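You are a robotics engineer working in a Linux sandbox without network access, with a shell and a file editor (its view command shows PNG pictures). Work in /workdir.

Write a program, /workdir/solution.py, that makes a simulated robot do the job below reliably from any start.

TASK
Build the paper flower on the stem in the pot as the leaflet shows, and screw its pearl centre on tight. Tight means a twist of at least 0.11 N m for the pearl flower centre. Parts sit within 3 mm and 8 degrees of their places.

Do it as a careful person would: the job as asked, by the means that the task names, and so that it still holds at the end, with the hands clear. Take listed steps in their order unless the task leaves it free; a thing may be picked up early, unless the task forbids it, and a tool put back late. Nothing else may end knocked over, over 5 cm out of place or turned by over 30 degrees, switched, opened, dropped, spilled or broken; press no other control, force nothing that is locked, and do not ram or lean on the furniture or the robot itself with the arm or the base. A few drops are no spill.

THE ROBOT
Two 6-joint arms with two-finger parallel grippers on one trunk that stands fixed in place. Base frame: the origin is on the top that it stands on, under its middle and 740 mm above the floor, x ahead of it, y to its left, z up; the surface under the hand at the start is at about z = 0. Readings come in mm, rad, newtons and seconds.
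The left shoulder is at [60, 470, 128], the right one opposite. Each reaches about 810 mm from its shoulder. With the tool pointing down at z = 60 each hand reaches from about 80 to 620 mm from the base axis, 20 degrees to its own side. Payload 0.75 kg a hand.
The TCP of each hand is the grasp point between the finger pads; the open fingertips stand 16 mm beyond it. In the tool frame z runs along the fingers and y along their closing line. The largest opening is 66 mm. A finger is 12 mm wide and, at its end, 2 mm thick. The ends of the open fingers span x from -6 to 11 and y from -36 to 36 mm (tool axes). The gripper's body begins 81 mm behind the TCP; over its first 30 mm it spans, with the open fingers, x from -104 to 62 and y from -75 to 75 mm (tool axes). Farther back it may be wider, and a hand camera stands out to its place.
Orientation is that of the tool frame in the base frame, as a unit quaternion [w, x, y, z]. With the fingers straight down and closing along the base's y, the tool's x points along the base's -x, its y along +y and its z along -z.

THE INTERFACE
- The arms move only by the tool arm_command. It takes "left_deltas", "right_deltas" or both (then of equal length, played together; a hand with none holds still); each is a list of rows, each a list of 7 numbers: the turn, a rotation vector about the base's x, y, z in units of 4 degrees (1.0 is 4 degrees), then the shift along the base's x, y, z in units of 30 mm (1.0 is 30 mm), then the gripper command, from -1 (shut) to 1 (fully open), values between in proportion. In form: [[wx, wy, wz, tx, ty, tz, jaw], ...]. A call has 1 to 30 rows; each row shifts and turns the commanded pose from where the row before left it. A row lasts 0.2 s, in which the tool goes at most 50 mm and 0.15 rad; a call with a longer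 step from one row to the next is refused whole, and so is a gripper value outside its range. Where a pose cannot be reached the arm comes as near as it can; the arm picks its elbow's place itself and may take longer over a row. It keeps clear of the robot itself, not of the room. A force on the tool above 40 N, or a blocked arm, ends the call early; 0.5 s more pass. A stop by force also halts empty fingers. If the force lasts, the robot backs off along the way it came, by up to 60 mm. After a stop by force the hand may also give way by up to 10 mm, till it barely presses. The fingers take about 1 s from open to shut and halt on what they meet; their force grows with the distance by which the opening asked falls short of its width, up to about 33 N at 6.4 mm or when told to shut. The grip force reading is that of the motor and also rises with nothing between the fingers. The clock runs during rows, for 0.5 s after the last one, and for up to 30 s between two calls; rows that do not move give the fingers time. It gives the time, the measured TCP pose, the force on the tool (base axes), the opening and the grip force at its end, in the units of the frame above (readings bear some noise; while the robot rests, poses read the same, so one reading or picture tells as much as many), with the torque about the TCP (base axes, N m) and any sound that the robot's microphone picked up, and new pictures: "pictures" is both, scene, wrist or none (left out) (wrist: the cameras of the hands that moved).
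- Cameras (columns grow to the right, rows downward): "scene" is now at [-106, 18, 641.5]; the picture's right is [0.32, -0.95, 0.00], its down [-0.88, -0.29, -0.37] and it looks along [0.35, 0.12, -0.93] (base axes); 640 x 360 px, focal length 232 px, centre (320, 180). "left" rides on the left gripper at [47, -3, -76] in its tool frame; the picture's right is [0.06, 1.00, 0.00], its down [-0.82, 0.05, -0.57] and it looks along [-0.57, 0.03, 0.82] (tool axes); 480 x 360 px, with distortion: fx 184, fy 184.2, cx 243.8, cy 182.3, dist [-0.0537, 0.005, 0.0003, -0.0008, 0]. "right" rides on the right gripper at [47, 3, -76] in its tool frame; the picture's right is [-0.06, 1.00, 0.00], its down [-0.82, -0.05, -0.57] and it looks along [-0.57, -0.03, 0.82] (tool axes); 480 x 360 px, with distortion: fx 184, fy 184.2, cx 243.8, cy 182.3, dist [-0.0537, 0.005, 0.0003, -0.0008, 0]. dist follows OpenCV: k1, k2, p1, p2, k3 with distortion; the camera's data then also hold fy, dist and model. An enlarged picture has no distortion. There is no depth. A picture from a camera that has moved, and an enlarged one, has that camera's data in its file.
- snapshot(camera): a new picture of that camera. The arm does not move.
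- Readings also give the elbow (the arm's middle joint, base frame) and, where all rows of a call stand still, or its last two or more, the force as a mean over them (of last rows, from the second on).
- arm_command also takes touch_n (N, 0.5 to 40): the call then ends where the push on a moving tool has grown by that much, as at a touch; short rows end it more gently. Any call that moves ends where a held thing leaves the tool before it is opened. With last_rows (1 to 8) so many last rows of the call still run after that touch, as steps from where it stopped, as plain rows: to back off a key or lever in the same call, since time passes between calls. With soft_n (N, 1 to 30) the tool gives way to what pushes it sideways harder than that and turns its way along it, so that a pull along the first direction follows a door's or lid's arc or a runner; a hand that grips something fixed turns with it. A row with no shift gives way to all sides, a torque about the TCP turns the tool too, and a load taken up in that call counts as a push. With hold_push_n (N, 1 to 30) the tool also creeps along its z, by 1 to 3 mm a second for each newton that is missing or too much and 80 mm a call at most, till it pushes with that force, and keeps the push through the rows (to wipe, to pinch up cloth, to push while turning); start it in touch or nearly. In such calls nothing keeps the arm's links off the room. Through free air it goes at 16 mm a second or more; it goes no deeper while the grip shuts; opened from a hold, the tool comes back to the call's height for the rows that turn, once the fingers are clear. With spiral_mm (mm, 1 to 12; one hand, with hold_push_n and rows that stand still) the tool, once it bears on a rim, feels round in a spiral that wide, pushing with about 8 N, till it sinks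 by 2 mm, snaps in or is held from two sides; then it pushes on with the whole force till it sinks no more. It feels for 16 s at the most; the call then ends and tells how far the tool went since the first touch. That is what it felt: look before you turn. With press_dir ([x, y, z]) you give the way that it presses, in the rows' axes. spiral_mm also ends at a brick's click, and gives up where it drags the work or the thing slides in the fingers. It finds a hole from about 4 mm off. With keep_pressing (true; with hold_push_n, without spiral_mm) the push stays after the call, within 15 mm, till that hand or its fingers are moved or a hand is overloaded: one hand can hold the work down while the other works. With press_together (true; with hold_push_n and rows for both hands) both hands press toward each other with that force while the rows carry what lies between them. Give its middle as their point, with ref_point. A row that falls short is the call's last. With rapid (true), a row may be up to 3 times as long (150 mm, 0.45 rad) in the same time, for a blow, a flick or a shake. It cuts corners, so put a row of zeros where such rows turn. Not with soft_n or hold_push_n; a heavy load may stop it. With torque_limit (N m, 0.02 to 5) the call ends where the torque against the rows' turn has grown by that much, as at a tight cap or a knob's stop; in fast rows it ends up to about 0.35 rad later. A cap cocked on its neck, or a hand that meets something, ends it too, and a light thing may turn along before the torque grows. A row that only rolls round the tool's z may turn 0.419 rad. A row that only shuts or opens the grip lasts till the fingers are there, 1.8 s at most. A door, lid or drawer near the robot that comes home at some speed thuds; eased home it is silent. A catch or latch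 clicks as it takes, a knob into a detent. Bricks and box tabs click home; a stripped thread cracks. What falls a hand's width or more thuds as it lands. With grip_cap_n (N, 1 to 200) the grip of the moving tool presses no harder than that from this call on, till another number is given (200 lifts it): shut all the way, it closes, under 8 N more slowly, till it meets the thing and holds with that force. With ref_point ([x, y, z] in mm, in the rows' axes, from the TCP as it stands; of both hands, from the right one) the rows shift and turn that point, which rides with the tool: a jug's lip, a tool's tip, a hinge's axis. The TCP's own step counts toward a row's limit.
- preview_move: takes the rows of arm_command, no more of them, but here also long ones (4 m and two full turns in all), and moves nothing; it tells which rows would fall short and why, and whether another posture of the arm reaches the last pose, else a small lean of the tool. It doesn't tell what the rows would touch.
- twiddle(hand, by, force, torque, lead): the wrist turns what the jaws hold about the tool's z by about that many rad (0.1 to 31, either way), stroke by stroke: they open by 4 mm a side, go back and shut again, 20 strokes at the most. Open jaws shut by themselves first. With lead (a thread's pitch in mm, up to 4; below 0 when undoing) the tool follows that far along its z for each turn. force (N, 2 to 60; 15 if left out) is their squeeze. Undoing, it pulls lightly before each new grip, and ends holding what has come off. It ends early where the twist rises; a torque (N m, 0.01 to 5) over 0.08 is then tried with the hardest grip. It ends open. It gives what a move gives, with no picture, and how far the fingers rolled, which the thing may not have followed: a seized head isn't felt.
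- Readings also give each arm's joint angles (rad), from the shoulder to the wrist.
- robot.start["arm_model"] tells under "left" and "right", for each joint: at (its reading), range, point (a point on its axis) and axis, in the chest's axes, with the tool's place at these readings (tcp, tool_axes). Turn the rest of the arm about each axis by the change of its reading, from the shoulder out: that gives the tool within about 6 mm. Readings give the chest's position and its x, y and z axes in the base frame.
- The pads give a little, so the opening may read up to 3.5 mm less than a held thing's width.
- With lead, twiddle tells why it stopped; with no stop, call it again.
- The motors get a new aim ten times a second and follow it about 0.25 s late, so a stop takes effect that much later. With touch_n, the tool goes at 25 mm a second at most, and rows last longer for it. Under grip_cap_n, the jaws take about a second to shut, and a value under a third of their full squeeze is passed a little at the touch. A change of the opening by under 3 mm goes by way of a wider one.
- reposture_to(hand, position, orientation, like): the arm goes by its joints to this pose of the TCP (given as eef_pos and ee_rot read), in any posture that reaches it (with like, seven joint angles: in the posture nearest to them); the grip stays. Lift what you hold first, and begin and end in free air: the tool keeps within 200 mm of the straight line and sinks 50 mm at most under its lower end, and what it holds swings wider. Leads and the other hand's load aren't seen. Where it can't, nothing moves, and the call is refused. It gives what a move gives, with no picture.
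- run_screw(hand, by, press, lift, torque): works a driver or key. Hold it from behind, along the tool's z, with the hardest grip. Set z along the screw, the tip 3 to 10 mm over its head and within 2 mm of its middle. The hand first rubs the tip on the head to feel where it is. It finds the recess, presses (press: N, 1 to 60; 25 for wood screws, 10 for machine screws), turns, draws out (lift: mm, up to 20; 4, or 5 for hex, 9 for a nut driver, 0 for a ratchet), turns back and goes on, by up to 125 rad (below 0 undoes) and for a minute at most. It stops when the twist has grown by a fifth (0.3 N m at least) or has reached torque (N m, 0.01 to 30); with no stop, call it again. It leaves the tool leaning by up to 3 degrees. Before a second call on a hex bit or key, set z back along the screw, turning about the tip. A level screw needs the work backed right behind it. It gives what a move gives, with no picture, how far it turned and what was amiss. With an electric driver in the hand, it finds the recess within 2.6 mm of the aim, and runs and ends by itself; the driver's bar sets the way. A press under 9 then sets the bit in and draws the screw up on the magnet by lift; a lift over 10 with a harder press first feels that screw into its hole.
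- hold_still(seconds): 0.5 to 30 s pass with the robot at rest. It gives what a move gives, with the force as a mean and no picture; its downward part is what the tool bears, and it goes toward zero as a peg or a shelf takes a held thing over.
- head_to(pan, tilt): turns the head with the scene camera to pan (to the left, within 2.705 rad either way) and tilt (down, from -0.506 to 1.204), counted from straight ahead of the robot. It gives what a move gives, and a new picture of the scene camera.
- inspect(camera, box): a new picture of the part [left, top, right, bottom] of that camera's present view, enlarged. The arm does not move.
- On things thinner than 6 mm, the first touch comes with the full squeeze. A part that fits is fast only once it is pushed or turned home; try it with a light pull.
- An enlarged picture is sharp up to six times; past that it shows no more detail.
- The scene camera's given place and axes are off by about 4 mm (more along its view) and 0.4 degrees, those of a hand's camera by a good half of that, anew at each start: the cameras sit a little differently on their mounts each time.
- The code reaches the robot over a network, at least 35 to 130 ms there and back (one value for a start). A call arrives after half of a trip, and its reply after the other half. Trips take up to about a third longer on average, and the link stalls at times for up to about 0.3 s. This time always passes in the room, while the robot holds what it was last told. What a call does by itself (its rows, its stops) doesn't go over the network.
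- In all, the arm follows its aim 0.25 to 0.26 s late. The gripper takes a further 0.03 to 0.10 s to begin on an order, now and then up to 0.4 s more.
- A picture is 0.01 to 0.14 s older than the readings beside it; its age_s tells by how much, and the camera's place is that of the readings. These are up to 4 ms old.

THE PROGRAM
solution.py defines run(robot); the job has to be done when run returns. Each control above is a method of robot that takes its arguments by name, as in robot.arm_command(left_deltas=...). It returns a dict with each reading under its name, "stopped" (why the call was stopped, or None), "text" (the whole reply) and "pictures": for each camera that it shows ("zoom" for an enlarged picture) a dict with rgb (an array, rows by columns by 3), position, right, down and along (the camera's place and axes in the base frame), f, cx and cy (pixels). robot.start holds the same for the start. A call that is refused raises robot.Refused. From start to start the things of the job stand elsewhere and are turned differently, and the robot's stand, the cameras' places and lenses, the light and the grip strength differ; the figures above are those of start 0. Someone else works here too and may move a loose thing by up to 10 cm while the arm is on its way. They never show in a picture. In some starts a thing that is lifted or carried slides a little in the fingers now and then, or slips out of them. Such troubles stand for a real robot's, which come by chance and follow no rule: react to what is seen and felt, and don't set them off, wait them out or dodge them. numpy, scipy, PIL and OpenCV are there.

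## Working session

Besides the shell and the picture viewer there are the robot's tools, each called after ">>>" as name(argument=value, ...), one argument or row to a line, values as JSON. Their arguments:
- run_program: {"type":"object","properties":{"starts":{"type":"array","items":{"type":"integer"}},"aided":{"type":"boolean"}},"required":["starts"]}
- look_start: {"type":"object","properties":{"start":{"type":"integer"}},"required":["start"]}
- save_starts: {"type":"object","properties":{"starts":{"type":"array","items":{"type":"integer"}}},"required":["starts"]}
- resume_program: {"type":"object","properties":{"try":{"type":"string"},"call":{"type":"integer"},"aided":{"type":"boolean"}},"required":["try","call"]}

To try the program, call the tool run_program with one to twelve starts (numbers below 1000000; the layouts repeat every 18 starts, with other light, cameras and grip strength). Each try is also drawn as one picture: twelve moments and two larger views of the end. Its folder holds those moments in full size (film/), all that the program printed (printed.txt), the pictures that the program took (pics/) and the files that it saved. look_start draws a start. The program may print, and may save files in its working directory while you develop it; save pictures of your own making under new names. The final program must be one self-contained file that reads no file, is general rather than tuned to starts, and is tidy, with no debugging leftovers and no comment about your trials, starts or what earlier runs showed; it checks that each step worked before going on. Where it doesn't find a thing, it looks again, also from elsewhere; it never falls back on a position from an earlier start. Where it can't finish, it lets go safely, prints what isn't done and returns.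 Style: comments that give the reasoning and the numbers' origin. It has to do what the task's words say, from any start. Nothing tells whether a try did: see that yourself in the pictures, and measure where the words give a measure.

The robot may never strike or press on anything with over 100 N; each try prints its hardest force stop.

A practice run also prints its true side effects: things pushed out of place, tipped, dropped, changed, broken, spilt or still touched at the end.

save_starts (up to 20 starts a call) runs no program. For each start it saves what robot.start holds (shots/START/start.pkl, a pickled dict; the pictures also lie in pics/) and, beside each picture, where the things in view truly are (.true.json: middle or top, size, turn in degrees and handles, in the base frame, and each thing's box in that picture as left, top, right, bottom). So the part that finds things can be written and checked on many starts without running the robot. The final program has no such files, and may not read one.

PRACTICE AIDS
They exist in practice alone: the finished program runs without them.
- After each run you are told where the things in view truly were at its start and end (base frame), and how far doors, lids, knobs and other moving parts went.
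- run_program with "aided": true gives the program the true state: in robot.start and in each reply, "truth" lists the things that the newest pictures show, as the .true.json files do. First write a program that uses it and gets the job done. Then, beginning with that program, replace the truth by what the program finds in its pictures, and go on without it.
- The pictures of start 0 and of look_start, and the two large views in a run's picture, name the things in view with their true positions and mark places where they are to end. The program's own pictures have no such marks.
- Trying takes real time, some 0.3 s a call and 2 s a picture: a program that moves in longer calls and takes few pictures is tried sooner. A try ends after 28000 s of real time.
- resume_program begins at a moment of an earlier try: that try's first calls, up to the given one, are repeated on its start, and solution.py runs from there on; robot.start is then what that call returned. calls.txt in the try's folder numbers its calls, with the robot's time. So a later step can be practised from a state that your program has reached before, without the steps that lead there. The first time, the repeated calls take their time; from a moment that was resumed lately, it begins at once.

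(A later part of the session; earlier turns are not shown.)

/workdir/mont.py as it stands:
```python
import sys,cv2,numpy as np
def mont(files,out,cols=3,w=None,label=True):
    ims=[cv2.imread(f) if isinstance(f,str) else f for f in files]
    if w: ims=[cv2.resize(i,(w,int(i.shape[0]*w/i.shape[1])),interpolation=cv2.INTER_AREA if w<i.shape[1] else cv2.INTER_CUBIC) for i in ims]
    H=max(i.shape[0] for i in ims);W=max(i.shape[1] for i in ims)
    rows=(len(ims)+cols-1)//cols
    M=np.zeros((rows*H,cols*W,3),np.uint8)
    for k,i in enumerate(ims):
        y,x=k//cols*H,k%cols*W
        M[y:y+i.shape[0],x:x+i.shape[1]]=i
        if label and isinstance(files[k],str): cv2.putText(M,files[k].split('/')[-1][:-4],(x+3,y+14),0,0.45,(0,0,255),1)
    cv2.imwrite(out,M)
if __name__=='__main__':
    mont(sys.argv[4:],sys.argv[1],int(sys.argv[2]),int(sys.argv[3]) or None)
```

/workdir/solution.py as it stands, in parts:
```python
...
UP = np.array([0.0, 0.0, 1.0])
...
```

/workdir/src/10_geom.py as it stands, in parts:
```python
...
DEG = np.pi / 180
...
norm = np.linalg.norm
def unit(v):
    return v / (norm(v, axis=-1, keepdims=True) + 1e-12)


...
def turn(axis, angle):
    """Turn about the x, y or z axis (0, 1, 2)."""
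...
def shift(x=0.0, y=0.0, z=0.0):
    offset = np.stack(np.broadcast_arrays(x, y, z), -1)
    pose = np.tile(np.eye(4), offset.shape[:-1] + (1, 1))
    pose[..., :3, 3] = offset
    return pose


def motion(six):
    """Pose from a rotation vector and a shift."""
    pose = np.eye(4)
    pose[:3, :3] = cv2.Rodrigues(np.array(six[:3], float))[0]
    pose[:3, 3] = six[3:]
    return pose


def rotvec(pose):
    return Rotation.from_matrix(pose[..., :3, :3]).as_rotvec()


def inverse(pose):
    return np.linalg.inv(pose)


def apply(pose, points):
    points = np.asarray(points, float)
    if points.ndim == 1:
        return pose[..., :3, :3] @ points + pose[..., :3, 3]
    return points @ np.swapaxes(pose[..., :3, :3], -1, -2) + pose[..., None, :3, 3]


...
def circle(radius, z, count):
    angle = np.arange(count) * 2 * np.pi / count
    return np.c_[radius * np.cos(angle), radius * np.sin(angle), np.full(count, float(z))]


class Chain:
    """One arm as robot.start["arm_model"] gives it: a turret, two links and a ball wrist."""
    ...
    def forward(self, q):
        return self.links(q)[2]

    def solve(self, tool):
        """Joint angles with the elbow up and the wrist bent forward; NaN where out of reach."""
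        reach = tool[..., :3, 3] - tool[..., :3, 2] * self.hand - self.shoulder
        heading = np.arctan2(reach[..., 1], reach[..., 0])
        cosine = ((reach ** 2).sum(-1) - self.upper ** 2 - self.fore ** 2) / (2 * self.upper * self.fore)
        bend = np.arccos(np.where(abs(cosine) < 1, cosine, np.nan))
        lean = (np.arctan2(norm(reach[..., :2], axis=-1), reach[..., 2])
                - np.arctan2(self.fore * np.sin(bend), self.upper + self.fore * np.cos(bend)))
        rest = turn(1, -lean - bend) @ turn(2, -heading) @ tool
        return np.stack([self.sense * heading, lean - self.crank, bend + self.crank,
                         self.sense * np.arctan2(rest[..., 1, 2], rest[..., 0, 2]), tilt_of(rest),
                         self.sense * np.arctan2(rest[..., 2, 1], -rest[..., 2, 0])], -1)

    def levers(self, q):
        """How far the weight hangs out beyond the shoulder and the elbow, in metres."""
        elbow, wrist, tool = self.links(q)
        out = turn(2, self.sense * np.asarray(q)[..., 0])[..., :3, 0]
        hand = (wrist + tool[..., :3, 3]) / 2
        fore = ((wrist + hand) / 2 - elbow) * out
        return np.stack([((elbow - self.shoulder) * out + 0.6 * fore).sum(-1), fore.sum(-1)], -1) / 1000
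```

```bash
cd /workdir; cat > src/20_calib.py <<'E'


# ------------------------------------------------------------------------------------------------
# Pictures, and the calibration that turns the motors' readings into true poses
# ------------------------------------------------------------------------------------------------

HANDS = ("left", "right")
BOARD_SIZES = ((290, 300), (290, 260))  # the two work boards, along x and y
BOARD_TOP = 6.0
BOARD_BORDER = 6.0  # width of the wooden strip round each board


def read_pose(picture):
    pose = shift(*picture["position"])
    axes = np.array([picture["right"], picture["down"], picture["along"]]).T
    pose[:3, :3] = Rotation.from_matrix(axes).as_matrix()
    return pose


def sample(image, pixels):
    """Bilinear samples of an image; zero outside it."""
    flat = np.nan_to_num(pixels.reshape(-1, 2), nan=-9).astype(np.float32)
    rows = -(-len(flat) // 1024) + 1  # cv2.remap takes no very long rows
    values = cv2.remap(image, np.resize(flat, (rows, 1024, 2)), None, cv2.INTER_LINEAR)
    return values.reshape(rows * 1024, -1)[:len(flat)].reshape(pixels.shape[:-1] + image.shape[2:])


def blur(image, sigma):
    return cv2.GaussianBlur(image.astype(np.float32), (0, 0), sigma)


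def disc(radius):
    return cv2.getStructuringElement(cv2.MORPH_ELLIPSE, (2 * int(radius) + 1,) * 2)


def robust_fit(misses, x, spread, rounds):
    """Gauss-Newton with Cauchy weights. misses(x) counts in standard deviations; x is expected
    within spread of zero. Gives the best x and its covariance."""
    for _ in range(rounds):
        miss = misses(x)
        slope = np.stack([misses(x + step) - miss for step in np.diag(spread * 1e-4)], 1) * 1e4
        weighted = slope.T / (1 + (miss / 2) ** 2)
        covariance = inverse(weighted @ slope + np.eye(len(x)))
        x = x - spread * (covariance @ (weighted @ miss + x / spread))
    return x, covariance * np.outer(spread, spread)


class View:
    """A picture with its lens. Its pose follows the calibration as that improves."""

    def __init__(self, picture, camera, calibration):
        self.camera, self.calibration = camera, calibration
        self.rgb = np.asarray(picture["rgb"], np.float32)
        self.size = np.array(self.rgb.shape[1::-1])
        self.f = np.array([picture["f"], picture.get("fy", picture["f"])])
        self.centre = np.array([picture["cx"], picture["cy"]]) - 0.5  # pixel middles are whole numbers here
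        self.dist = np.array(picture.get("dist", np.zeros(5)), float)
        self.read = read_pose(picture)
        if camera in HANDS:
            self.q = calibration.chains[camera].solve(self.read @ inverse(calibration.mounts[camera]))
        self.pose = calibration.camera_poses([self])[0]

    @property
    def eye(self):
        return self.pose[:3, 3]

    def to_pixels(self, local):
        """Pixels of points given in the camera's own axes."""
        xy = np.clip(local[..., :2] / np.maximum(local[..., 2:], 1.0), -3, 3)
        if self.dist.any():
            k1, k2, p1, p2, _ = self.dist
            r2 = (xy ** 2).sum(-1, keepdims=True)
            xy = xy * (1 + k1 * r2 + k2 * r2 ** 2 + 2 * xy @ [[p2], [p1]]) + r2 * [p2, p1]
        return xy * self.f + self.centre

    def project(self, points, pose=None):
        return self.to_pixels(apply(inverse(self.pose if pose is None else pose), points))

    def rays(self, pixels):
        xy = (np.asarray(pixels, float) - self.centre) / self.f
        xy = cv2.undistortPoints(xy.reshape(-1, 1, 2), np.eye(3), self.dist).reshape(xy.shape)
        return unit(xy @ self.pose[:3, :2].T + self.pose[:3, 2])

    def on_level(self, pixels, z):
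        rays = self.rays(pixels)
        return self.eye + rays * (z - self.eye[2]) / np.minimum(rays[..., 2:], -1e-3)

    def scale(self, point):
        """Pixels per millimetre at that point."""
        return self.f[0] / max((point - self.eye) @ self.pose[:3, 2], 30.0)

    def inside(self, pixels, margin=0):
        return ((pixels >= margin) & (pixels <= self.size - 1 - margin)).all(-1)


class Calibration:
    """The hands truly stand some degrees off their readings. That is well described by a zero error
    of each joint, some sag under weight and each camera's seat on its mount. All of these are fitted
    together to the wooden borders of the two boards, as seen by all three cameras."""

    # Expected size of: joint zeros, sag of shoulder and elbow per metre of lever, sag of the wrist,
    # the camera's turn and shift on its mount, the turn and shift of the arm's foot.
    ARM = np.r_[np.array([1.0, 1.0, 1.2, 3, 3, 3, 1.0, 1.0, 0.4]) * DEG,
                [0.25 * DEG] * 3, [2.5] * 3, [0.05 * DEG] * 3, [0.3] * 3]
    SCENE = np.r_[[0.4 * DEG] * 3, 4, 4, 6]
    BOARD = np.r_[2 * DEG, 12, 12]
    SPREAD = np.r_[ARM, ARM, SCENE, BOARD, BOARD]
    SLOTS = {"left": slice(0, 21), "right": slice(21, 42), "scene": slice(42, 48), "boards": slice(48, 54)}

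    def __init__(self, start):
        self.chains = {hand: Chain(start, hand) for hand in HANDS}
        self.mounts = {hand: inverse(self.read_tool(hand, start)) @ read_pose(start["pictures"][hand])
                       for hand in HANDS}
        self.x = np.zeros(len(self.SPREAD))
        self.covariance = np.diag(self.SPREAD ** 2)
        self.boards = []
        self.sightings = []

    def read_tool(self, hand, reply):
        tool = self.chains[hand].forward(np.array(reply[hand + "_joint angles"])[Chain.JOINTS])
        tool[:3, 3] = reply[hand + "_eef_pos"]  # given more finely than the joint angles
        return tool

    def joint_error(self, hand, q, x):
        arm, chain = x[self.SLOTS[hand]], self.chains[hand]
        error = np.zeros(np.shape(q)) + arm[:6]
        error[..., 1:3] += arm[6:8] * chain.levers(q)
        error[..., 3:5] += arm[8] * chain.wrist_levers(q)
        return error

    def true_tool(self, hand, q, x=None):
        x = self.x if x is None else x
        return motion(x[self.SLOTS[hand]][15:]) @ self.chains[hand].forward(q + self.joint_error(hand, q, x))

    def joints_for(self, hand, tool):
        """The readings at which the tool truly has this pose."""
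        q = self.chains[hand].solve(inverse(motion(self.x[self.SLOTS[hand]][15:])) @ tool)
        return q - self.joint_error(hand, q - self.x[self.SLOTS[hand]][:6], self.x)

    def mount(self, hand, x=None):
        x = self.x if x is None else x
        return self.mounts[hand] @ motion(x[self.SLOTS[hand]][9:15])

    def camera_poses(self, views, x=None):
        """True poses of some views of one camera."""
        x = self.x if x is None else x
        camera = views[0].camera
        if camera == "scene":
            return np.array([view.read for view in views]) @ motion(x[self.SLOTS[camera]])
        return self.true_tool(camera, np.array([view.q for view in views]), x) @ self.mount(camera, x)

    @staticmethod
    def border(size, along=0.0):
        """Points on the middle line of a board's wooden strip, in the board's axes."""
        corners = np.array([[1, 1, 0], [-1, 1, 0], [-1, -1, 0], [1, -1, 0]]) * (np.r_[size, 0] - BOARD_BORDER) / 2
        shares = np.linspace(0.04, 0.96, 30)[:, None] + along
        return np.concatenate([a + (b - a) * shares for a, b in zip(corners, np.roll(corners, -1, 0))])

    def board_poses(self, x=None):
        x = self.x if x is None else x
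        return [board @ shift(dx, dy) @ turn(2, yaw)
                for board, (yaw, dx, dy) in zip(self.boards, x[self.SLOTS["boards"]].reshape(2, 3))]

    def border_points(self, x, along=0.0):
        return np.concatenate([apply(pose, self.border(size, along))
                               for pose, size in zip(self.board_poses(x), BOARD_SIZES)])

    @staticmethod
    def woodiness(view):
        """Bright where a narrow strip is yellower than what lies on both sides of it."""
        red, green, blue = np.moveaxis(blur(view.rgb, 0.7), -1, 0)
        yellow = ((red + green) / 2 - blue) * 140 / np.percentile(green, 70)
        return np.clip(cv2.morphologyEx(yellow.astype(np.float32), cv2.MORPH_TOPHAT, disc(9)), 0, 80)

    def find_boards(self, view):
        """Match each board's outline against a plan of the table (2 mm cells) made from a scene view."""
        grid = np.stack(np.meshgrid(np.arange(0, 660, 2.0), np.arange(-620, 560, 2.0), [BOARD_TOP], indexing="ij"), -1)
        plan = sample(np.minimum(self.woodiness(view), 25), view.project(grid[:, :, 0]))
        plan = blur(plan, 1.5) - blur(plan, 6)
        self.boards = []
        for size in BOARD_SIZES:
            found = []
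            for yaw in np.arange(-44, 45) * DEG:
                cells = np.round(apply(turn(2, yaw), self.border(size))[:, :2] / 2).astype(int)
                outline = np.zeros((221, 221), np.float32)
                outline[tuple((cells + 110).T)] = 1 / len(cells)
                _, score, _, (j, i) = cv2.minMaxLoc(cv2.filter2D(plan, -1, outline, borderType=cv2.BORDER_CONSTANT))
                found.append((score, shift(*grid[i, j, 0]) @ turn(2, yaw)))
            score, pose = max(found, key=lambda entry: entry[0])
            if score < 3:
                return False
            self.boards.append(pose)
            plan[(abs(apply(inverse(pose), grid[:, :, 0])[..., :2]) < np.array(size) / 2 + 6).all(-1)] = 0
        return True

    def pose_covariance(self, view):
        back = inverse(self.camera_poses([view])[0])
        moves = np.array([back @ self.camera_poses([view], self.x + step)[0] for step in np.diag(self.SPREAD * 1e-3)])
        slope = np.c_[rotvec(moves), moves[:, :3, 3]].T / (self.SPREAD * 1e-3)
        return slope @ self.covariance @ slope.T + np.diag([0.1 * DEG] * 3 + [0.5] * 3) ** 2

    def add(self, view):
        """Find the borders in this view and fit everything anew. Tells whether the view was of use."""
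        wood = self.woodiness(view)
        points, ahead = self.border_points(self.x), self.border_points(self.x, 0.005)
        pose, covariance = self.camera_poses([view])[0], self.pose_covariance(view)

        # The best of many likely poses brings each border within reach of the search across it.
        ridges = blur(np.minimum(wood, 30), 2.5) - blur(np.minimum(wood, 30), 8)
        root = np.linalg.cholesky(covariance)
        draws = np.random.default_rng(0).normal(size=(2500, 6))
        best = np.zeros(6)
        for width in (1.3, 0.4, 0.15):
            tries = best + draws * width
            poses = pose @ np.array([motion(root @ draw) for draw in tries])
            scores = sample(ridges, view.project(points, poses)).sum(1) - 2 * (tries ** 2).sum(1)
            best = tries[scores.argmax()]

        smooth = blur(wood, 1.3)
        robot = cv2.dilate((view.rgb.max(2) < 0.4 * np.percentile(view.rgb, 70)).astype(np.float32), disc(3))
        for reach in (7, 4, 3):
            now = pose @ motion(root @ best)
            pixels = view.project(points, now)
            normals = unit(view.project(ahead, now) - pixels)[:, ::-1] * [1, -1]
            steps = np.arange(-reach, reach + 1.0)
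            profiles = sample(smooth, pixels[:, None] + normals[:, None] * steps[:, None])
            offsets, heights = peaks(profiles)
            seen = (heights > 14) & view.inside(pixels, 8) & (sample(robot, pixels) == 0)
            if seen.sum() < 25:
                return False
            targets, normals = (pixels + normals * (offsets - reach)[:, None])[seen], normals[seen]

            def misses(draw):
                return ((view.project(points[seen], pose @ motion(root @ draw)) - targets) * normals).sum(1) / 0.4

            best, _ = robust_fit(misses, best, np.ones(6), 4)
        if self.sightings and ((abs(misses(best)) < 2).sum() < max(25, 0.6 * seen.sum()) or norm(best) > 7):
            return False
        self.sightings.append((view, seen, targets, normals))
        self.x, self.covariance = robust_fit(self.misses, self.x, self.SPREAD, 8)
        view.pose = self.camera_poses([view])[0]
        return True

    def misses(self, x):
        points, misses = self.border_points(x), []
        for camera in ("scene",) + HANDS:
            sightings = [sighting for sighting in self.sightings if sighting[0].camera == camera]
            if sightings:
                poses = self.camera_poses([sighting[0] for sighting in sightings], x)
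                misses += [((view.project(points[seen], pose) - targets) * normals).sum(1) / 0.4
                           for (view, seen, targets, normals), pose in zip(sightings, poses)]
        return np.concatenate(misses)


def peaks(profiles):
    """Place (between samples) and height of each row's maximum; height 0 where that is at an end."""
    index = profiles.argmax(1)
    inner = np.clip(index, 1, profiles.shape[1] - 2)
    before, top, after = (profiles[np.arange(len(profiles)), inner + step] for step in (-1, 0, 1))
    fraction = np.clip((after - before) / np.maximum(2 * (2 * top - before - after), 1e-6), -0.5, 0.5)
    return inner + fraction, np.where(index == inner, top, 0)
E
cat >> src/10_geom.py <<'E'

    def wrist_levers(self, q):
        """How fast the hand's direction sinks with the forearm's roll and with the wrist's bend."""
        q = np.moveaxis(np.asarray(q, float), -1, 0)
        pitch = q[1] + q[2]
        return np.stack([-np.sin(pitch) * np.sin(q[3]) * np.sin(q[4]),
                         np.cos(pitch) * np.sin(q[4]) + np.sin(pitch) * np.cos(q[3]) * np.cos(q[4])], -1)
E
cat > lib.py <<'E'
import pickle,glob,sys,json,time,os
for _f in sorted(glob.glob('/workdir/src/*.py')): exec(compile(open(_f).read(),_f,'exec'))
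from mont import mont
np.set_printoptions(precision=2,suppress=True,linewidth=170)
def rundir(n):
    a=str(n).split('.');return glob.glob(f'/workdir/runs/{int(a[0]):03d}_start'+(a[1] if len(a)>1 else '*'))[0]
class Pic(dict):
    def __missing__(s,k):
        if k=='rgb': return cv2.imread(s['file'])[...,::-1].copy()
        raise KeyError(k)
def load(n):
    d=rundir(n);f=open(d+'/log.pkl','rb');L=[]
    while True:
        try:L.append(pickle.load(f))
        except Exception:break
    for c in('scene','left','right','zoom'):
        fs=sorted(glob.glob(d+f'/pics/*_{c}.png'),key=lambda x:int(os.path.basename(x).split('_')[0]));rs=[(kw,r) for _,kw,r in L if c in r['pictures']]
        if len(fs)!=len(rs): fs=fs[-len(rs):] if len(fs)>len(rs) else [None]*(len(rs)-len(fs))+fs
        for f,(kw,r) in zip(fs,rs): r['pictures'][c]=Pic(r['pictures'][c],file=f,camera=kw['camera'] if c=='zoom' else c)
    return L
def truth(L):
    T={}
    for x in L:
        for t in x[2].get('truth',[]):T.setdefault(t['name'],t)
    return T
E
cat > c3.py <<'E'
from lib import *
for n in sys.argv[1:]:
    L=load(n);cal=Calibration(L[0][2]);t0=time.time()
    v=View([r for k,_,r in L if k=='head_to'][0]['pictures']['scene'],'scene',cal)
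    print(n,cal.find_boards(v),cal.add(v),end=' ')
    for k,kw,r in L[1:]:
        for h in HANDS:
            if h in r['pictures']: print(int(cal.add(View(r['pictures'][h],h,cal))),end='')
    m=cal.misses(cal.x)*.4;print(' med %.3f'%np.median(abs(m)),(abs(m)>1).mean().round(3),'t %.0f'%(time.time()-t0))
    sc=np.r_[[1/DEG]*12,1,1,1,[1/DEG]*3,1,1,1]
    for h in HANDS: x=cal.x[cal.SLOTS[h]]*sc;print(' ',x[:6],x[6:9],x[9:15],x[15:])
    T=truth(L);print('  scene',cal.x[42:45]/DEG,cal.x[45:48],[(p[:2,3]-T[k]['centre'][:2]).round(1) for p,k in zip(cal.board_poses(),('petal board','leaf board'))])
print(np.sqrt(np.diag(cal.covariance))[:21]*sc)
E
timeout 500 python3 c3.py 6 9.2 9.3 9.4
```

```text
6 True True 1111111111111110110111111111011
numpy/linalg/_linalg.py:2431: RuntimeWarning: invalid value encountered in det
  r = _umath_linalg.det(a, signature=signature)
Traceback (most recent call last):
  File "/workdir/c3.py", line 8, in <module>
    if h in r['pictures']: print(int(cal.add(View(r['pictures'][h],h,cal))),end='')
                                     ~~~~~~~^^^^^^^^^^^^^^^^^^^^^^^^^^^^^^
  File "/workdir/src/20_calib.py", line 206, in add
    pose, covariance = self.camera_poses([view])[0], self.pose_covariance(view)
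                                                     ~~~~~~~~~~~~~~~~~~~~^^^^^^
  File "/workdir/src/20_calib.py", line 199, in pose_covariance
    slope = np.c_[rotvec(moves), moves[:, :3, 3]].T / (self.SPREAD * 1e-3)
                  ~~~~~~^^^^^^^
  File "/workdir/src/10_geom.py", line 53, in rotvec
    return Rotation.from_matrix(pose[..., :3, :3]).as_rotvec()
           ~~~~~~~~~~~~~~~~~~~~^^^^^^^^^^^^^^^^^^^
  File "scipy/spatial/transform/_rotation.pyx", line 1159, in scipy.spatial.transform._rotation.Rotation.from_matrix
numpy.linalg.LinAlgError: SVD did not converge
```

```bash
cd /workdir; python3 - <<'E'
s=open('src/10_geom.py').read()
s=s.replace("np.arccos(np.where(abs(cosine) < 1, cosine, np.nan))","np.arccos(np.clip(cosine, -1, 1))").replace("bent forward; NaN where out of reach.","bent forward. Out of reach, the elbow comes out straight.")
open('src/10_geom.py','w').write(s)
E
timeout 500 python3 c3.py 9.2 9.3 9.4 6 2>&1 | tail -30
```

```text
9.2 True True 11111111111111111111111111111111111111111111 med 0.136 0.032 t 49
  [ 0.47 -0.21 -0.41 -0.39  0.03 -4.79] [0.53 0.94 0.1 ] [-0.29 -0.27 -0.17  1.52 -0.6  -1.52] [-0.    0.06 -0.05 -0.01 -1.75  0.61]
  [-0.2   0.06  0.7  -1.03  0.96  7.08] [ 0.09 -0.77  0.07] [-0.15  0.11  0.13  0.26 -0.23  0.81] [-0.16 -0.23  0.06  0.02  1.75  0.45]
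  scene [-0.01  0.28  0.26] [0.29 2.66 2.43] [array([-0.8, -2.4]), array([-3.7, -1.9])]
9.3 True True 11111111111111111111111111111111111111111111 med 0.122 0.032 t 48
  [ 0.48 -0.03  0.21 -0.35 -1.29 -1.68] [ 0.39  0.3  -0.13] [-0.17  0.22  0.15  2.03  1.59  1.62] [ 0.   -0.12 -0.06 -0.02 -2.12  0.01]
  [ 1.07 -0.43  1.03 -5.34  0.42 -0.44] [ 0.16 -0.69  0.19] [ 0.14 -0.26 -0.2   1.06 -0.23  2.16] [-0.38  0.07  0.06 -0.01  2.12  0.13]
  scene [0.02 0.13 0.07] [-0.84 -2.68  7.13] [array([ 1. , -4.5]), array([-2.2, -3.9])]
9.4 True True 11111111111111111111111111111111111111111111 med 0.115 0.04 t 50
  [-0.15 -0.13  0.32  3.93 -3.14  0.93] [-0.05 -2.04 -0.09] [-0.18 -0.18 -0.12 -0.89 -1.35 -0.73] [-0.25  0.16  0.03 -0.04  0.82 -0.17]
  [ 0.19 -0.2   0.69 -3.43 -0.51 -4.04] [ 0.2  -0.97  0.16] [ 0.06  0.07  0.02 -0.88  0.98  1.24] [-0.36 -0.04 -0.02  0.01 -0.8  -0.76]
  scene [-0.37  0.3   0.62] [ 1.32 -6.    1.53] [array([ 8.8, -8.5]), array([ 1.7, -7. ])]
6 True True 111111111111111011011111111101111111111111111111111111111111 med 0.096 0.016 t 79
  [ 0.72 -0.02 -0.01 -1.33 -0.25 -0.51] [ 0.19 -0.49 -0.05] [ 0.2  -0.08 -0.07  2.31 -1.72  4.17] [-0.02  0.16 -0.01 -0.03 -0.63  0.15]
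  [-0.91  0.11  0.15  1.69  1.5  -1.26] [ 0.28 -1.33  0.04] [ 0.09 -0.06 -0.05  0.22 -1.37 -0.71] [-0.03 -0.07  0.02  0.04  0.62  0.26]
  scene [0.1  0.5  0.35] [-2.8   1.66  2.74] [array([ 0.2, -0.5]), array([-1.9,  0.1])]
[0.05 0.06 0.09 0.01 0.02 0.25 0.06 0.27 0.04 0.02 0.14 0.2  0.22 0.16 0.23 0.02 0.03 0.05 0.3  0.23 0.26]
```

```bash
cd /workdir; cat >> lib.py <<'E'
def calib(n,step=1,force=False):
    L=load(n);cal=Calibration(L[0][2]);fn=f'/workdir/dev/cal_{n}.pkl'
    if os.path.exists(fn) and not force: cal.x,cal.boards,cal.covariance=pickle.load(open(fn,'rb'));return cal
    v=View([r for k,_,r in L if k=='head_to'][0]['pictures']['scene'],'scene',cal);cal.find_boards(v);cal.add(v)
    for h in HANDS:
        for r in [r for k,kw,r in L[1:] if h in r['pictures']][::step]: cal.add(View(r['pictures'][h],h,cal))
    pickle.dump((cal.x,cal.boards,cal.covariance),open(fn,'wb'));return cal
def views(L,cal,kind='zoom'): return [View(r['pictures'][kind],r['pictures'][kind]['camera'],cal) for k,kw,r in L if kind in r['pictures']]
def bgr(v,g=1): return (255*(np.clip(v.rgb if hasattr(v,'rgb') else v,0,255)/255)**g)[...,::-1].astype(np.uint8).copy()
def dots(im,px,col=(0,0,255),r=1,k=1):
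    for p in np.reshape(px,(-1,2)): cv2.circle(im,tuple(int(x) for x in np.round(((p+.5)*k-.5)*16)),int(r*16),col,-1,cv2.LINE_AA,4)
    return im
def filepic(f): return Pic(json.load(open(f[:-4]+'.json')),file=f)
E
timeout 200 python3 - <<'E'
from lib import *
cal=calib(6,3);L=load(7);Z=views(L,cal);rs=[i for i,x in enumerate(L) if 'zoom' in x[2]['pictures']]
ims=[]
for v,i,ax in((Z[0],rs[0],0),(Z[1],rs[1],1)):
    r=[x[2] for x in L[:i] if 'left_eef_pos' in x[2]][-1];T=cal.true_tool('left',cal.chains['left'].solve(cal.read_tool('left',r)))
    a,b=np.meshgrid(np.arange(-140,140,.5),np.arange(-260,40,.5));P=np.zeros(a.shape+(3,));P[...,ax]=a;P[...,2]=b
    im=bgr(sample(v.rgb,v.project(apply(T,P))),.6)
    for g in range(-260,140,20):
        cv2.line(im,((g+140)*2,0),((g+140)*2,600),(0,200,0) if g else (0,0,255),1);cv2.line(im,(0,(g+260)*2),(560,(g+260)*2),(0,200,0) if g else (0,0,255),1)
    ims.append(im)
v=View(filepic('runs/004_start1/pics/004_zoom.png'),'scene',cal)
B=cal.board_poses()[1];a,b=np.meshgrid(np.arange(150,94,-.1),np.arange(160,100,-.1));im=bgr(sample(v.rgb,v.project(apply(B,np.stack([b,a,0*a],-1)))))
for g in range(0,600,50): cv2.line(im,(g,0),(g,600),(0,200,0),1);cv2.line(im,(0,g),(600,g),(0,200,0),1)
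mont(ims+[im],'pics/m1.png',3)
print([k for k in L[rs[0]][2]],L[rs[0]][2]['text'])
E
```

```text
['stopped', 'text', '1.72 times; it has an f, cx and cy of its own', 'pictures'] 1.72 times; it has an f, cx and cy of its own
```

View /workdir/pics/m1.png

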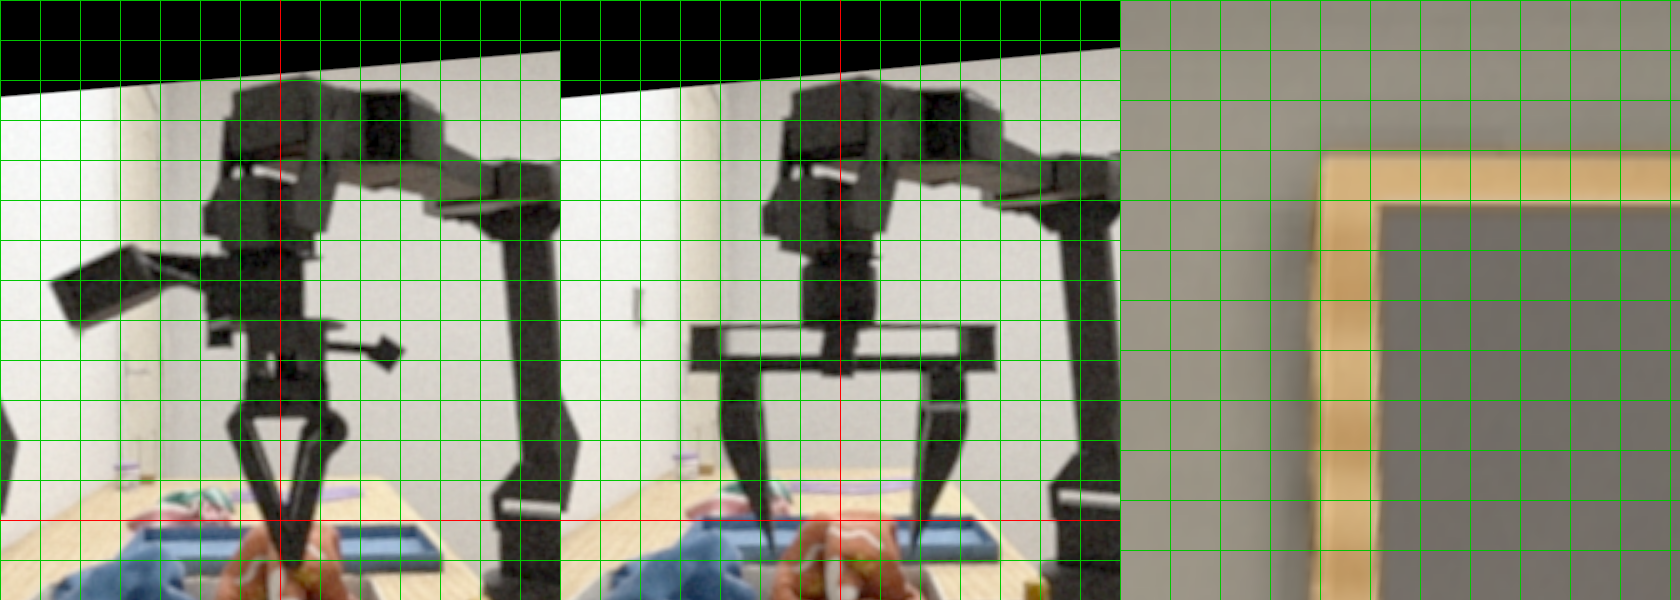

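```bash
cd /workdir; ls . src dev runs
python3 - <<'E'
s=open('src/20_calib.py').read()
old=s[s.index("    @staticmethod\n    def border("):s.index("    def board_poses")]
new='''    @staticmethod
    def border(size, along=0.0, inset=BOARD_BORDER / 2):
        """Points round a board's top face, in the board's axes."""
        corners = np.array([[1, 1, 0], [-1, 1, 0], [-1, -1, 0], [1, -1, 0]]) * (np.r_[size, 0] / 2 - inset)
        shares = np.linspace(0.04, 0.96, 30)[:, None] + along
        return np.concatenate([a + (b - a) * shares for a, b in zip(corners, np.roll(corners, -1, 0))])

'''
s=s.replace(old,new)
old=s[s.index("    def border_points"):s.index("    @staticmethod\n    def woodiness")]
new='''    def border_points(self, x, eyes, along=0.0):
        """The middle of the wood as seen from these places: from outside, the side face shows too."""
        inner, outer = (np.concatenate([apply(pose, self.border(size, along, inset))
                                        for pose, size in zip(self.board_poses(x), BOARD_SIZES)])
                        for inset in (BOARD_BORDER, 0))
        side_shows = ((eyes[..., None, :] - outer) * (outer - inner)).sum(-1, keepdims=True) > 0
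        return (inner + outer - side_shows * UP * BOARD_TOP) / 2

'''
s=s.replace(old,new)
s=s.replace("""        points, ahead = self.border_points(self.x), self.border_points(self.x, 0.005)
        pose, covariance = self.camera_poses([view])[0], self.pose_covariance(view)
""","""        pose, covariance = self.camera_poses([view])[0], self.pose_covariance(view)
        points, ahead = self.border_points(self.x, pose[:3, 3]), self.border_points(self.x, pose[:3, 3], 0.005)
""")
s=s.replace("points, misses = self.border_points(x), []","misses = []")
s=s.replace("""                           for (view, seen, targets, normals), pose in zip(sightings, poses)]""","""                           for (view, seen, targets, normals), pose, points
                           in zip(sightings, poses, self.border_points(x, poses[:, :3, 3]))]""")
s=s.replace("BOARD_BORDER = 6.0","BOARD_BORDER = 5.0")
open('src/20_calib.py','w').write(s)
E
rm -f dev/cal_*.pkl; (timeout 400 python3 c3.py 9.2 9.3 > /tmp/a.txt 2>&1 &  timeout 400 python3 c3.py 9.4 6 > /tmp/b.txt 2>&1; wait); cat /tmp/a.txt /tmp/b.txt
```

```text
.:
an.py
c3.py
cal1.py
cal2.py
cal6.pkl
dev
fr.py
lay.py
lib.py
mont.py
pics
runs
shots
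solution.py
src
start0

dev:
base0.py
cal_6.pkl
kin0.py
rec.py
t1.py
t2.py
t3.py

runs:
002_start1
003_start1
004_start1
005_start1
006_start1
007_start1
008_start2
008_start3
008_start4
009_start2
009_start3
009_start4

src:
10_geom.py
20_calib.py
9.2 True True 11111111111111111111111111111111111111111111 med 0.146 0.039 t 75
  [ 0.52  0.22 -0.65 -0.39  0.03 -4.78] [-0.63  1.08  0.11] [-0.26 -0.28 -0.17  1.54 -0.7  -1.49] [ 0.13 -0.    0.02 -0.01  0.68  0.87]
  [-0.08  0.56  0.44 -1.03  0.97  7.08] [-0.87 -0.91 -0.05] [-0.21  0.16  0.18 -0.18 -0.5  -0.09] [-0.26 -0.24 -0.01  0.03 -0.68  0.44]
  scene [0.01 0.31 0.25] [-0.42  3.69 -2.3 ] [array([-0.3, -0.3]), array([-3.2, -3.2])]
9.3 True True 11111111111111111111111111101111111111111111 med 0.119 0.033 t 73
  [ 0.5   0.24  0.24 -0.38 -1.36 -1.68] [-0.65 -0.06 -0.12] [-0.1   0.18  0.12  2.35  1.75  1.45] [ 0.14 -0.1   0.01 -0.01  0.41  0.38]
  [ 1.19  0.2   0.88 -5.35  0.45 -0.51] [-1.18 -1.57 -0.02] [-0.02 -0.26 -0.2   1.12 -0.77  0.61] [-0.33  0.06 -0.01 -0.   -0.41 -0.01]
  scene [0.14 0.09 0.04] [-0.98 -0.78  2.67] [array([ 1.6, -1.9]), array([-1.4, -4.7])]
[0.05 0.06 0.09 0.01 0.02 0.25 0.08 0.26 0.03 0.01 0.14 0.2  0.22 0.17 0.22 0.02 0.03 0.05 0.3  0.23 0.27]
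9.4 True True 11111111111111111111111111111111111111111111 med 0.126 0.045 t 75
  [-0.13  0.19  0.12  3.92 -3.2   0.92] [-1.   -1.78 -0.09] [-0.14 -0.19 -0.13 -0.82 -1.35 -0.71] [-0.13  0.11  0.1  -0.04  3.14  0.19]
  [ 0.23  0.3   0.44 -3.43 -0.5  -4.05] [-0.79 -1.21  0.05] [ 0.01  0.06  0.01 -0.81  0.73  0.6 ] [-0.5   0.02 -0.09  0.02 -3.13 -0.49]
  scene [-0.26  0.34  0.58] [ 0.44 -4.35 -2.96] [array([ 9.6, -6.4]), array([ 2.5, -8.5])]
6 True True 111111111111111011011111111101111111111111111111111111111111 med 0.121 0.019 t 95
  [ 0.76  0.43 -0.58 -1.4  -0.26 -0.53] [-0.68  0.45 -0.13] [ 0.17 -0.11 -0.1   2.37 -2.56  4.35] [ 0.1   0.06  0.06 -0.03  1.75  0.16]
  [-0.84  0.74 -0.46  1.66  1.38 -1.31] [-0.7  -0.13 -0.23] [ 0.09 -0.03 -0.03 -0.17 -0.49 -2.17] [-0.12 -0.11 -0.04  0.04 -1.76  0.21]
  scene [0.16 0.53 0.34] [-3.37  2.29 -1.65] [array([1.3, 1.4]), array([-0.7, -1.4])]
[0.05 0.06 0.09 0.01 0.02 0.25 0.06 0.27 0.04 0.02 0.14 0.2  0.22 0.16 0.23 0.02 0.03 0.05 0.3  0.23 0.26]
```

```bash
cd /workdir; cat > c4.py <<'E'
from lib import *
import copy
for n in sys.argv[1:]:
    L=load(n);cal=Calibration(L[0][2]);fn=f'dev/sight_{n}.pkl'
    if os.path.exists(fn): cal=pickle.load(open(fn,'rb'))
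    else:
        cal=calib(n,force=True)
        for s in cal.sightings: s[0].rgb=None
        pickle.dump(cal,open(fn,'wb'))
    T=truth(L);base={h:copy.copy(cal.chains[h]) for h in HANDS};f0=[s[0].f.copy() for s in cal.sightings];c0=[s[0].centre.copy() for s in cal.sightings]
    import lib
    def mis(x):
        e=x[54:]
        for i,h in enumerate(HANDS):
            cal.chains[h].upper=base[h].upper+e[2*i];cal.chains[h].fore=base[h].fore+e[2*i+1]
        lib.BOARD_BORDER=5+e[4]
        for s,f,c in zip(cal.sightings,f0,c0):
            i=('left','right','scene').index(s[0].camera);s[0].f=f*(1+e[5+i]/100);s[0].centre=c+e[8+2*i:10+2*i]
        return cal.misses(x[:54])
    print(n)
    for name,foot,link,bw,lens in(('base',1e-2,1e-2,1,1e-3),('foot',3,1e-2,1,1e-3),('link',1e-2,2,1,1e-3),('foot+link',3,2,1,1e-3),('foot+lens',3,1e-2,1,1),('all',3,2,1,1)):
        sp=np.r_[cal.SPREAD,[link]*4,bw,[lens]*9]
        for o in(0,21): sp[o+15:o+18]=foot*.1*DEG;sp[o+18:o+21]=foot
        x,_=robust_fit(mis,np.r_[cal.x,np.zeros(14)],sp,8);m=mis(x)
        print(' ',name,'cost %.0f'%(4*np.log(1+(m/2)**2).sum()),'med %.3f'%np.median(abs(m*.4)),x[54:],np.concatenate([(p[:2,3]-T[k]['centre'][:2]).round(1) for p,k in zip(cal.board_poses(x),('petal board','leaf board'))]))
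        if name in('all',):
            sc=np.r_[[1/DEG]*12,1,1,1,[1/DEG]*3,1,1,1]
            for h in HANDS: y=x[cal.SLOTS[h]]*sc;print('    ',y[:6],y[6:9],y[9:15],y[15:])
E
export OMP_NUM_THREADS=1 OPENBLAS_NUM_THREADS=1; (timeout 500 python3 c4.py 9.2 9.3 > /tmp/a.txt 2>&1 &  timeout 500 python3 c4.py 9.4 > /tmp/b.txt 2>&1; wait); cat /tmp/a.txt /tmp/b.txt
```

```text
9.2
  base cost 2491 med 0.165 [ 0.    0.    0.   -0.    1.07 -0.    0.    0.   -0.    0.    0.   -0.   -0.    0.  ] [-1.1 -0.8 -4.2 -2.7]
  foot cost 2212 med 0.137 [ 0.    0.   -0.   -0.    0.83 -0.    0.    0.   -0.   -0.    0.   -0.   -0.    0.  ] [-0.1  0.2 -1.5 -1.5]
  link cost 2447 med 0.162 [ 0.94  1.12  0.47  0.08  0.92 -0.    0.    0.   -0.    0.    0.   -0.   -0.    0.  ] [-0.9 -0.9 -4.2 -2.9]
  foot+link cost 2190 med 0.139 [-0.35 -0.14 -1.4  -1.28  1.65 -0.    0.    0.   -0.   -0.    0.   -0.   -0.    0.  ] [-0.8 -0.6 -2.2 -0.9]
  foot+lens cost 2149 med 0.134 [ 0.    0.   -0.    0.    0.86 -0.18  0.4   0.14 -0.29 -0.35  0.07 -0.1  -0.32  0.24] [ 0.1 -0.  -1.2 -1.7]
  all cost 2122 med 0.138 [-0.19 -0.13 -1.17 -0.21  1.46 -0.16  0.54  0.23 -0.3  -0.3   0.09  0.09 -0.35  0.22] [-0.3 -0.5 -1.5 -1.2]
     [ 0.29 -0.04 -0.48 -0.4   0.   -4.79] [0.15 1.2  0.24] [-0.15 -0.32 -0.2   1.4  -0.66 -0.05] [ 0.04 -0.02 -0.04  0.02 -1.16  1.17]
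     [-0.08  0.64  0.47 -1.03  0.94  7.09] [-0.43 -0.62  0.14] [-0.21  0.13  0.15  0.23 -0.71 -0.59] [-0.06 -0.53  0.17  2.    1.26  1.93]
9.3
  base cost 1902 med 0.137 [ 0.01 -0.   -0.    0.    0.53  0.    0.    0.   -0.    0.   -0.   -0.   -0.    0.  ] [ 1.1 -2.5 -2.3 -4.9]
  foot cost 1566 med 0.112 [ 0.   -0.   -0.    0.    0.58  0.    0.    0.    0.   -0.    0.   -0.   -0.    0.  ] [ 1.  -2.3 -1.7 -4.3]
  link cost 1803 med 0.120 [ 1.39  0.63 -0.15  0.83  0.43  0.    0.    0.   -0.   -0.   -0.   -0.   -0.    0.  ] [ 1.3 -2.3 -2.  -5. ]
  foot+link cost 1536 med 0.108 [ 0.23 -0.54 -1.03 -0.82  1.01  0.    0.    0.   -0.   -0.    0.   -0.   -0.    0.  ] [ 0.6 -2.6 -2.1 -3.9]
  foot+lens cost 1509 med 0.106 [ 0.   -0.   -0.    0.    0.65  0.08  0.45  0.34 -0.01 -0.32  0.18 -0.02 -0.66  0.19] [ 1.3 -2.8 -1.5 -4.6]
  all cost 1477 med 0.101 [ 0.25 -0.49 -0.85  0.31  0.94  0.02  0.61  0.38 -0.03 -0.31  0.14  0.31 -0.7   0.17] [ 1.  -2.9 -1.6 -4.3]
     [ 0.43  0.01  0.32 -0.39 -1.35 -1.69] [-0.12 -0.01 -0.02] [-0.02  0.17  0.11  2.49  1.51  2.21] [ 0.13 -0.11 -0.03 -0.27 -1.43 -0.31]
     [ 1.07 -0.1   0.71 -5.34  0.51 -0.52] [-0.57 -0.55 -0.05] [-0.02 -0.26 -0.2   1.34  0.01 -1.08] [-0.38  0.12  0.08 -0.31  0.6  -0.44]
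9.4
  base cost 3219 med 0.198 [-0.01 -0.   -0.    0.    1.9  -0.    0.    0.    0.   -0.   -0.    0.   -0.    0.  ] [ 8.6 -8.3  1.4 -7. ]
  foot cost 2104 med 0.113 [ 0.   -0.    0.   -0.    0.55 -0.    0.    0.   -0.    0.    0.    0.   -0.   -0.  ] [ 7.1 -4.5  2.7 -6.4]
  link cost 2958 med 0.178 [-2.57 -2.82 -0.86 -0.05  2.24 -0.    0.    0.    0.   -0.   -0.    0.   -0.    0.  ] [ 8.3 -8.4  1.3 -6.7]
  foot+link cost 2090 med 0.112 [-1.   -1.45 -1.12 -1.34  1.5  -0.    0.    0.   -0.    0.    0.    0.   -0.   -0.  ] [ 6.2 -5.4  1.8 -5.5]
  foot+lens cost 2058 med 0.108 [ 0.   -0.   -0.    0.    0.62 -0.14  0.29  0.    0.   -0.09  0.31  0.45 -0.15 -0.02] [ 7.  -4.7  2.5 -6.4]
  all cost 2038 med 0.111 [-0.7  -1.46 -0.58  0.06  1.16 -0.21  0.39  0.09 -0.01 -0.16  0.34  0.68 -0.2  -0.04] [ 6.6 -5.2  2.3 -5.8]
     [-0.26  0.29  0.02  3.92 -3.24  0.94] [-1.13 -1.63 -0.07] [-0.11 -0.19 -0.13 -0.86 -1.18 -0.06] [-0.16  0.2   0.21 -2.04  2.26  0.35]
     [ 0.38 -0.11  0.43 -3.41 -0.42 -4.05] [-0.23 -0.69 -0.08] [-0.12  0.08  0.03 -0.38  1.95 -1.36] [-0.53  0.04  0.06  0.49 -1.47 -2.94]
```

```bash
cd /workdir; python3 - <<'E'
s=open('src/20_calib.py').read()
s=s.replace("BOARD_BORDER = 5.0","BOARD_BORDER = 5.5").replace("[0.05 * DEG] * 3, [0.3] * 3]","[0.3 * DEG] * 3, [2.0] * 3]").replace("[1.0, 1.0, 1.2, 3, 3, 3, 1.0, 1.0, 0.4]","[0.6, 0.5, 0.7, 3, 2.5, 3.5, 0.7, 0.8, 0.2]")
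s=s.replace("""        return motion(x[self.SLOTS[hand]][15:]) @ self.chains[hand].forward(q + self.joint_error(hand, q, x))
""","""        return self.foot(hand, x) @ self.chains[hand].forward(q + self.joint_error(hand, q, x))
""").replace("inverse(motion(self.x[self.SLOTS[hand]][15:])) @ tool","inverse(self.foot(hand, self.x)) @ tool")
s=s.replace("    def true_tool(","""    def foot(self, hand, x):
        place = self.chains[hand].shoulder[:2]
        return shift(*place) @ motion(x[self.SLOTS[hand]][15:]) @ shift(*-place)

    def true_tool(""")
s=s.replace("""of each joint, some sag under weight and each camera's seat on its mount. All of these are fitted
    together to the wooden borders""","""of each joint, some sag under weight, the seat of each arm's foot and that of each camera. All are fitted
    together to the wooden borders""")
open('src/20_calib.py','w').write(s)
E
rm dev/cal_* dev/sight_*; export OMP_NUM_THREADS=1 OPENBLAS_NUM_THREADS=1; timeout 300 python3 - <<'E'
from lib import *
cal=calib(6,2)
v=View(filepic('runs/004_start1/pics/002_scene.png'),'scene',cal)
print('wall',v.on_level([[490,118],[560,200],[639,290],[300,117]],0))
print('mast foot',v.on_level([[322,345],[298,343],[346,343]],0))
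L=load(7);W=views(L,cal,'right')[1];ims=[]
a,b=np.meshgrid(np.arange(-200,150,1.),np.arange(500,-40,-1.));im=bgr(sample(W.rgb,W.project(np.stack([a,0*a,b],-1))),.6)
for g in range(0,600,50): cv2.line(im,(g,0),(g,600),(0,200,0),1);cv2.line(im,(0,g),(600,g),(0,200,0),1)
ims.append(im)
S=views(L,cal,'scene')[1]
a,b=np.meshgrid(np.arange(700,-700,-2.),np.arange(800,-200,-2.));im=bgr(sample(S.rgb,S.project(np.stack([b,a,0*a],-1))),.6)
for g in range(0,700,50): cv2.line(im,(g,0),(g,600),(0,200,0),1);cv2.line(im,(0,g),(700,g),(0,200,0),1)
ims.append(im);mont(ims,'pics/m1.png',2)
Z=[View(filepic(f'runs/005_start1/pics/00{i}_zoom.png'),'scene',cal) for i in(3,4,7,8)]
px=[[64,15],[1234-640,29],[80,1017-720],[1148-640,1032-720]]
def f(x):
    T=shift(x[0],x[1],x[2])@turn(2,x[3])@turn(1,x[4]);P=apply(T,[[0,210,x[5]],[0,-210,x[5]],[0,210,0],[0,-210,0]])
    return np.concatenate([z.project(p)-u for z,p,u in zip(Z,P,px)])
from scipy.optimize import least_squares
o=least_squares(f,[530,0,0,0,.5,297]);print(o.x,o.x[3:5]/DEG,o.fun)
E
```

```text
wall [[ 735.93 -651.71    0.  ]
 [ 360.7  -708.46    0.  ]
 [ 105.23 -752.22    0.  ]
 [ 743.6    68.5     0.  ]]
mast foot [[ -1.33  -5.41   0.  ]
 [  2.61  44.84   0.  ]
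 [  1.95 -55.78   0.  ]]
[525.36 -17.63   8.27  -0.02   0.53 299.61] [-1.37 30.3 ] [-0.16 -0.05 -0.15  0.04  0.18 -0.14  0.17  0.14]
```

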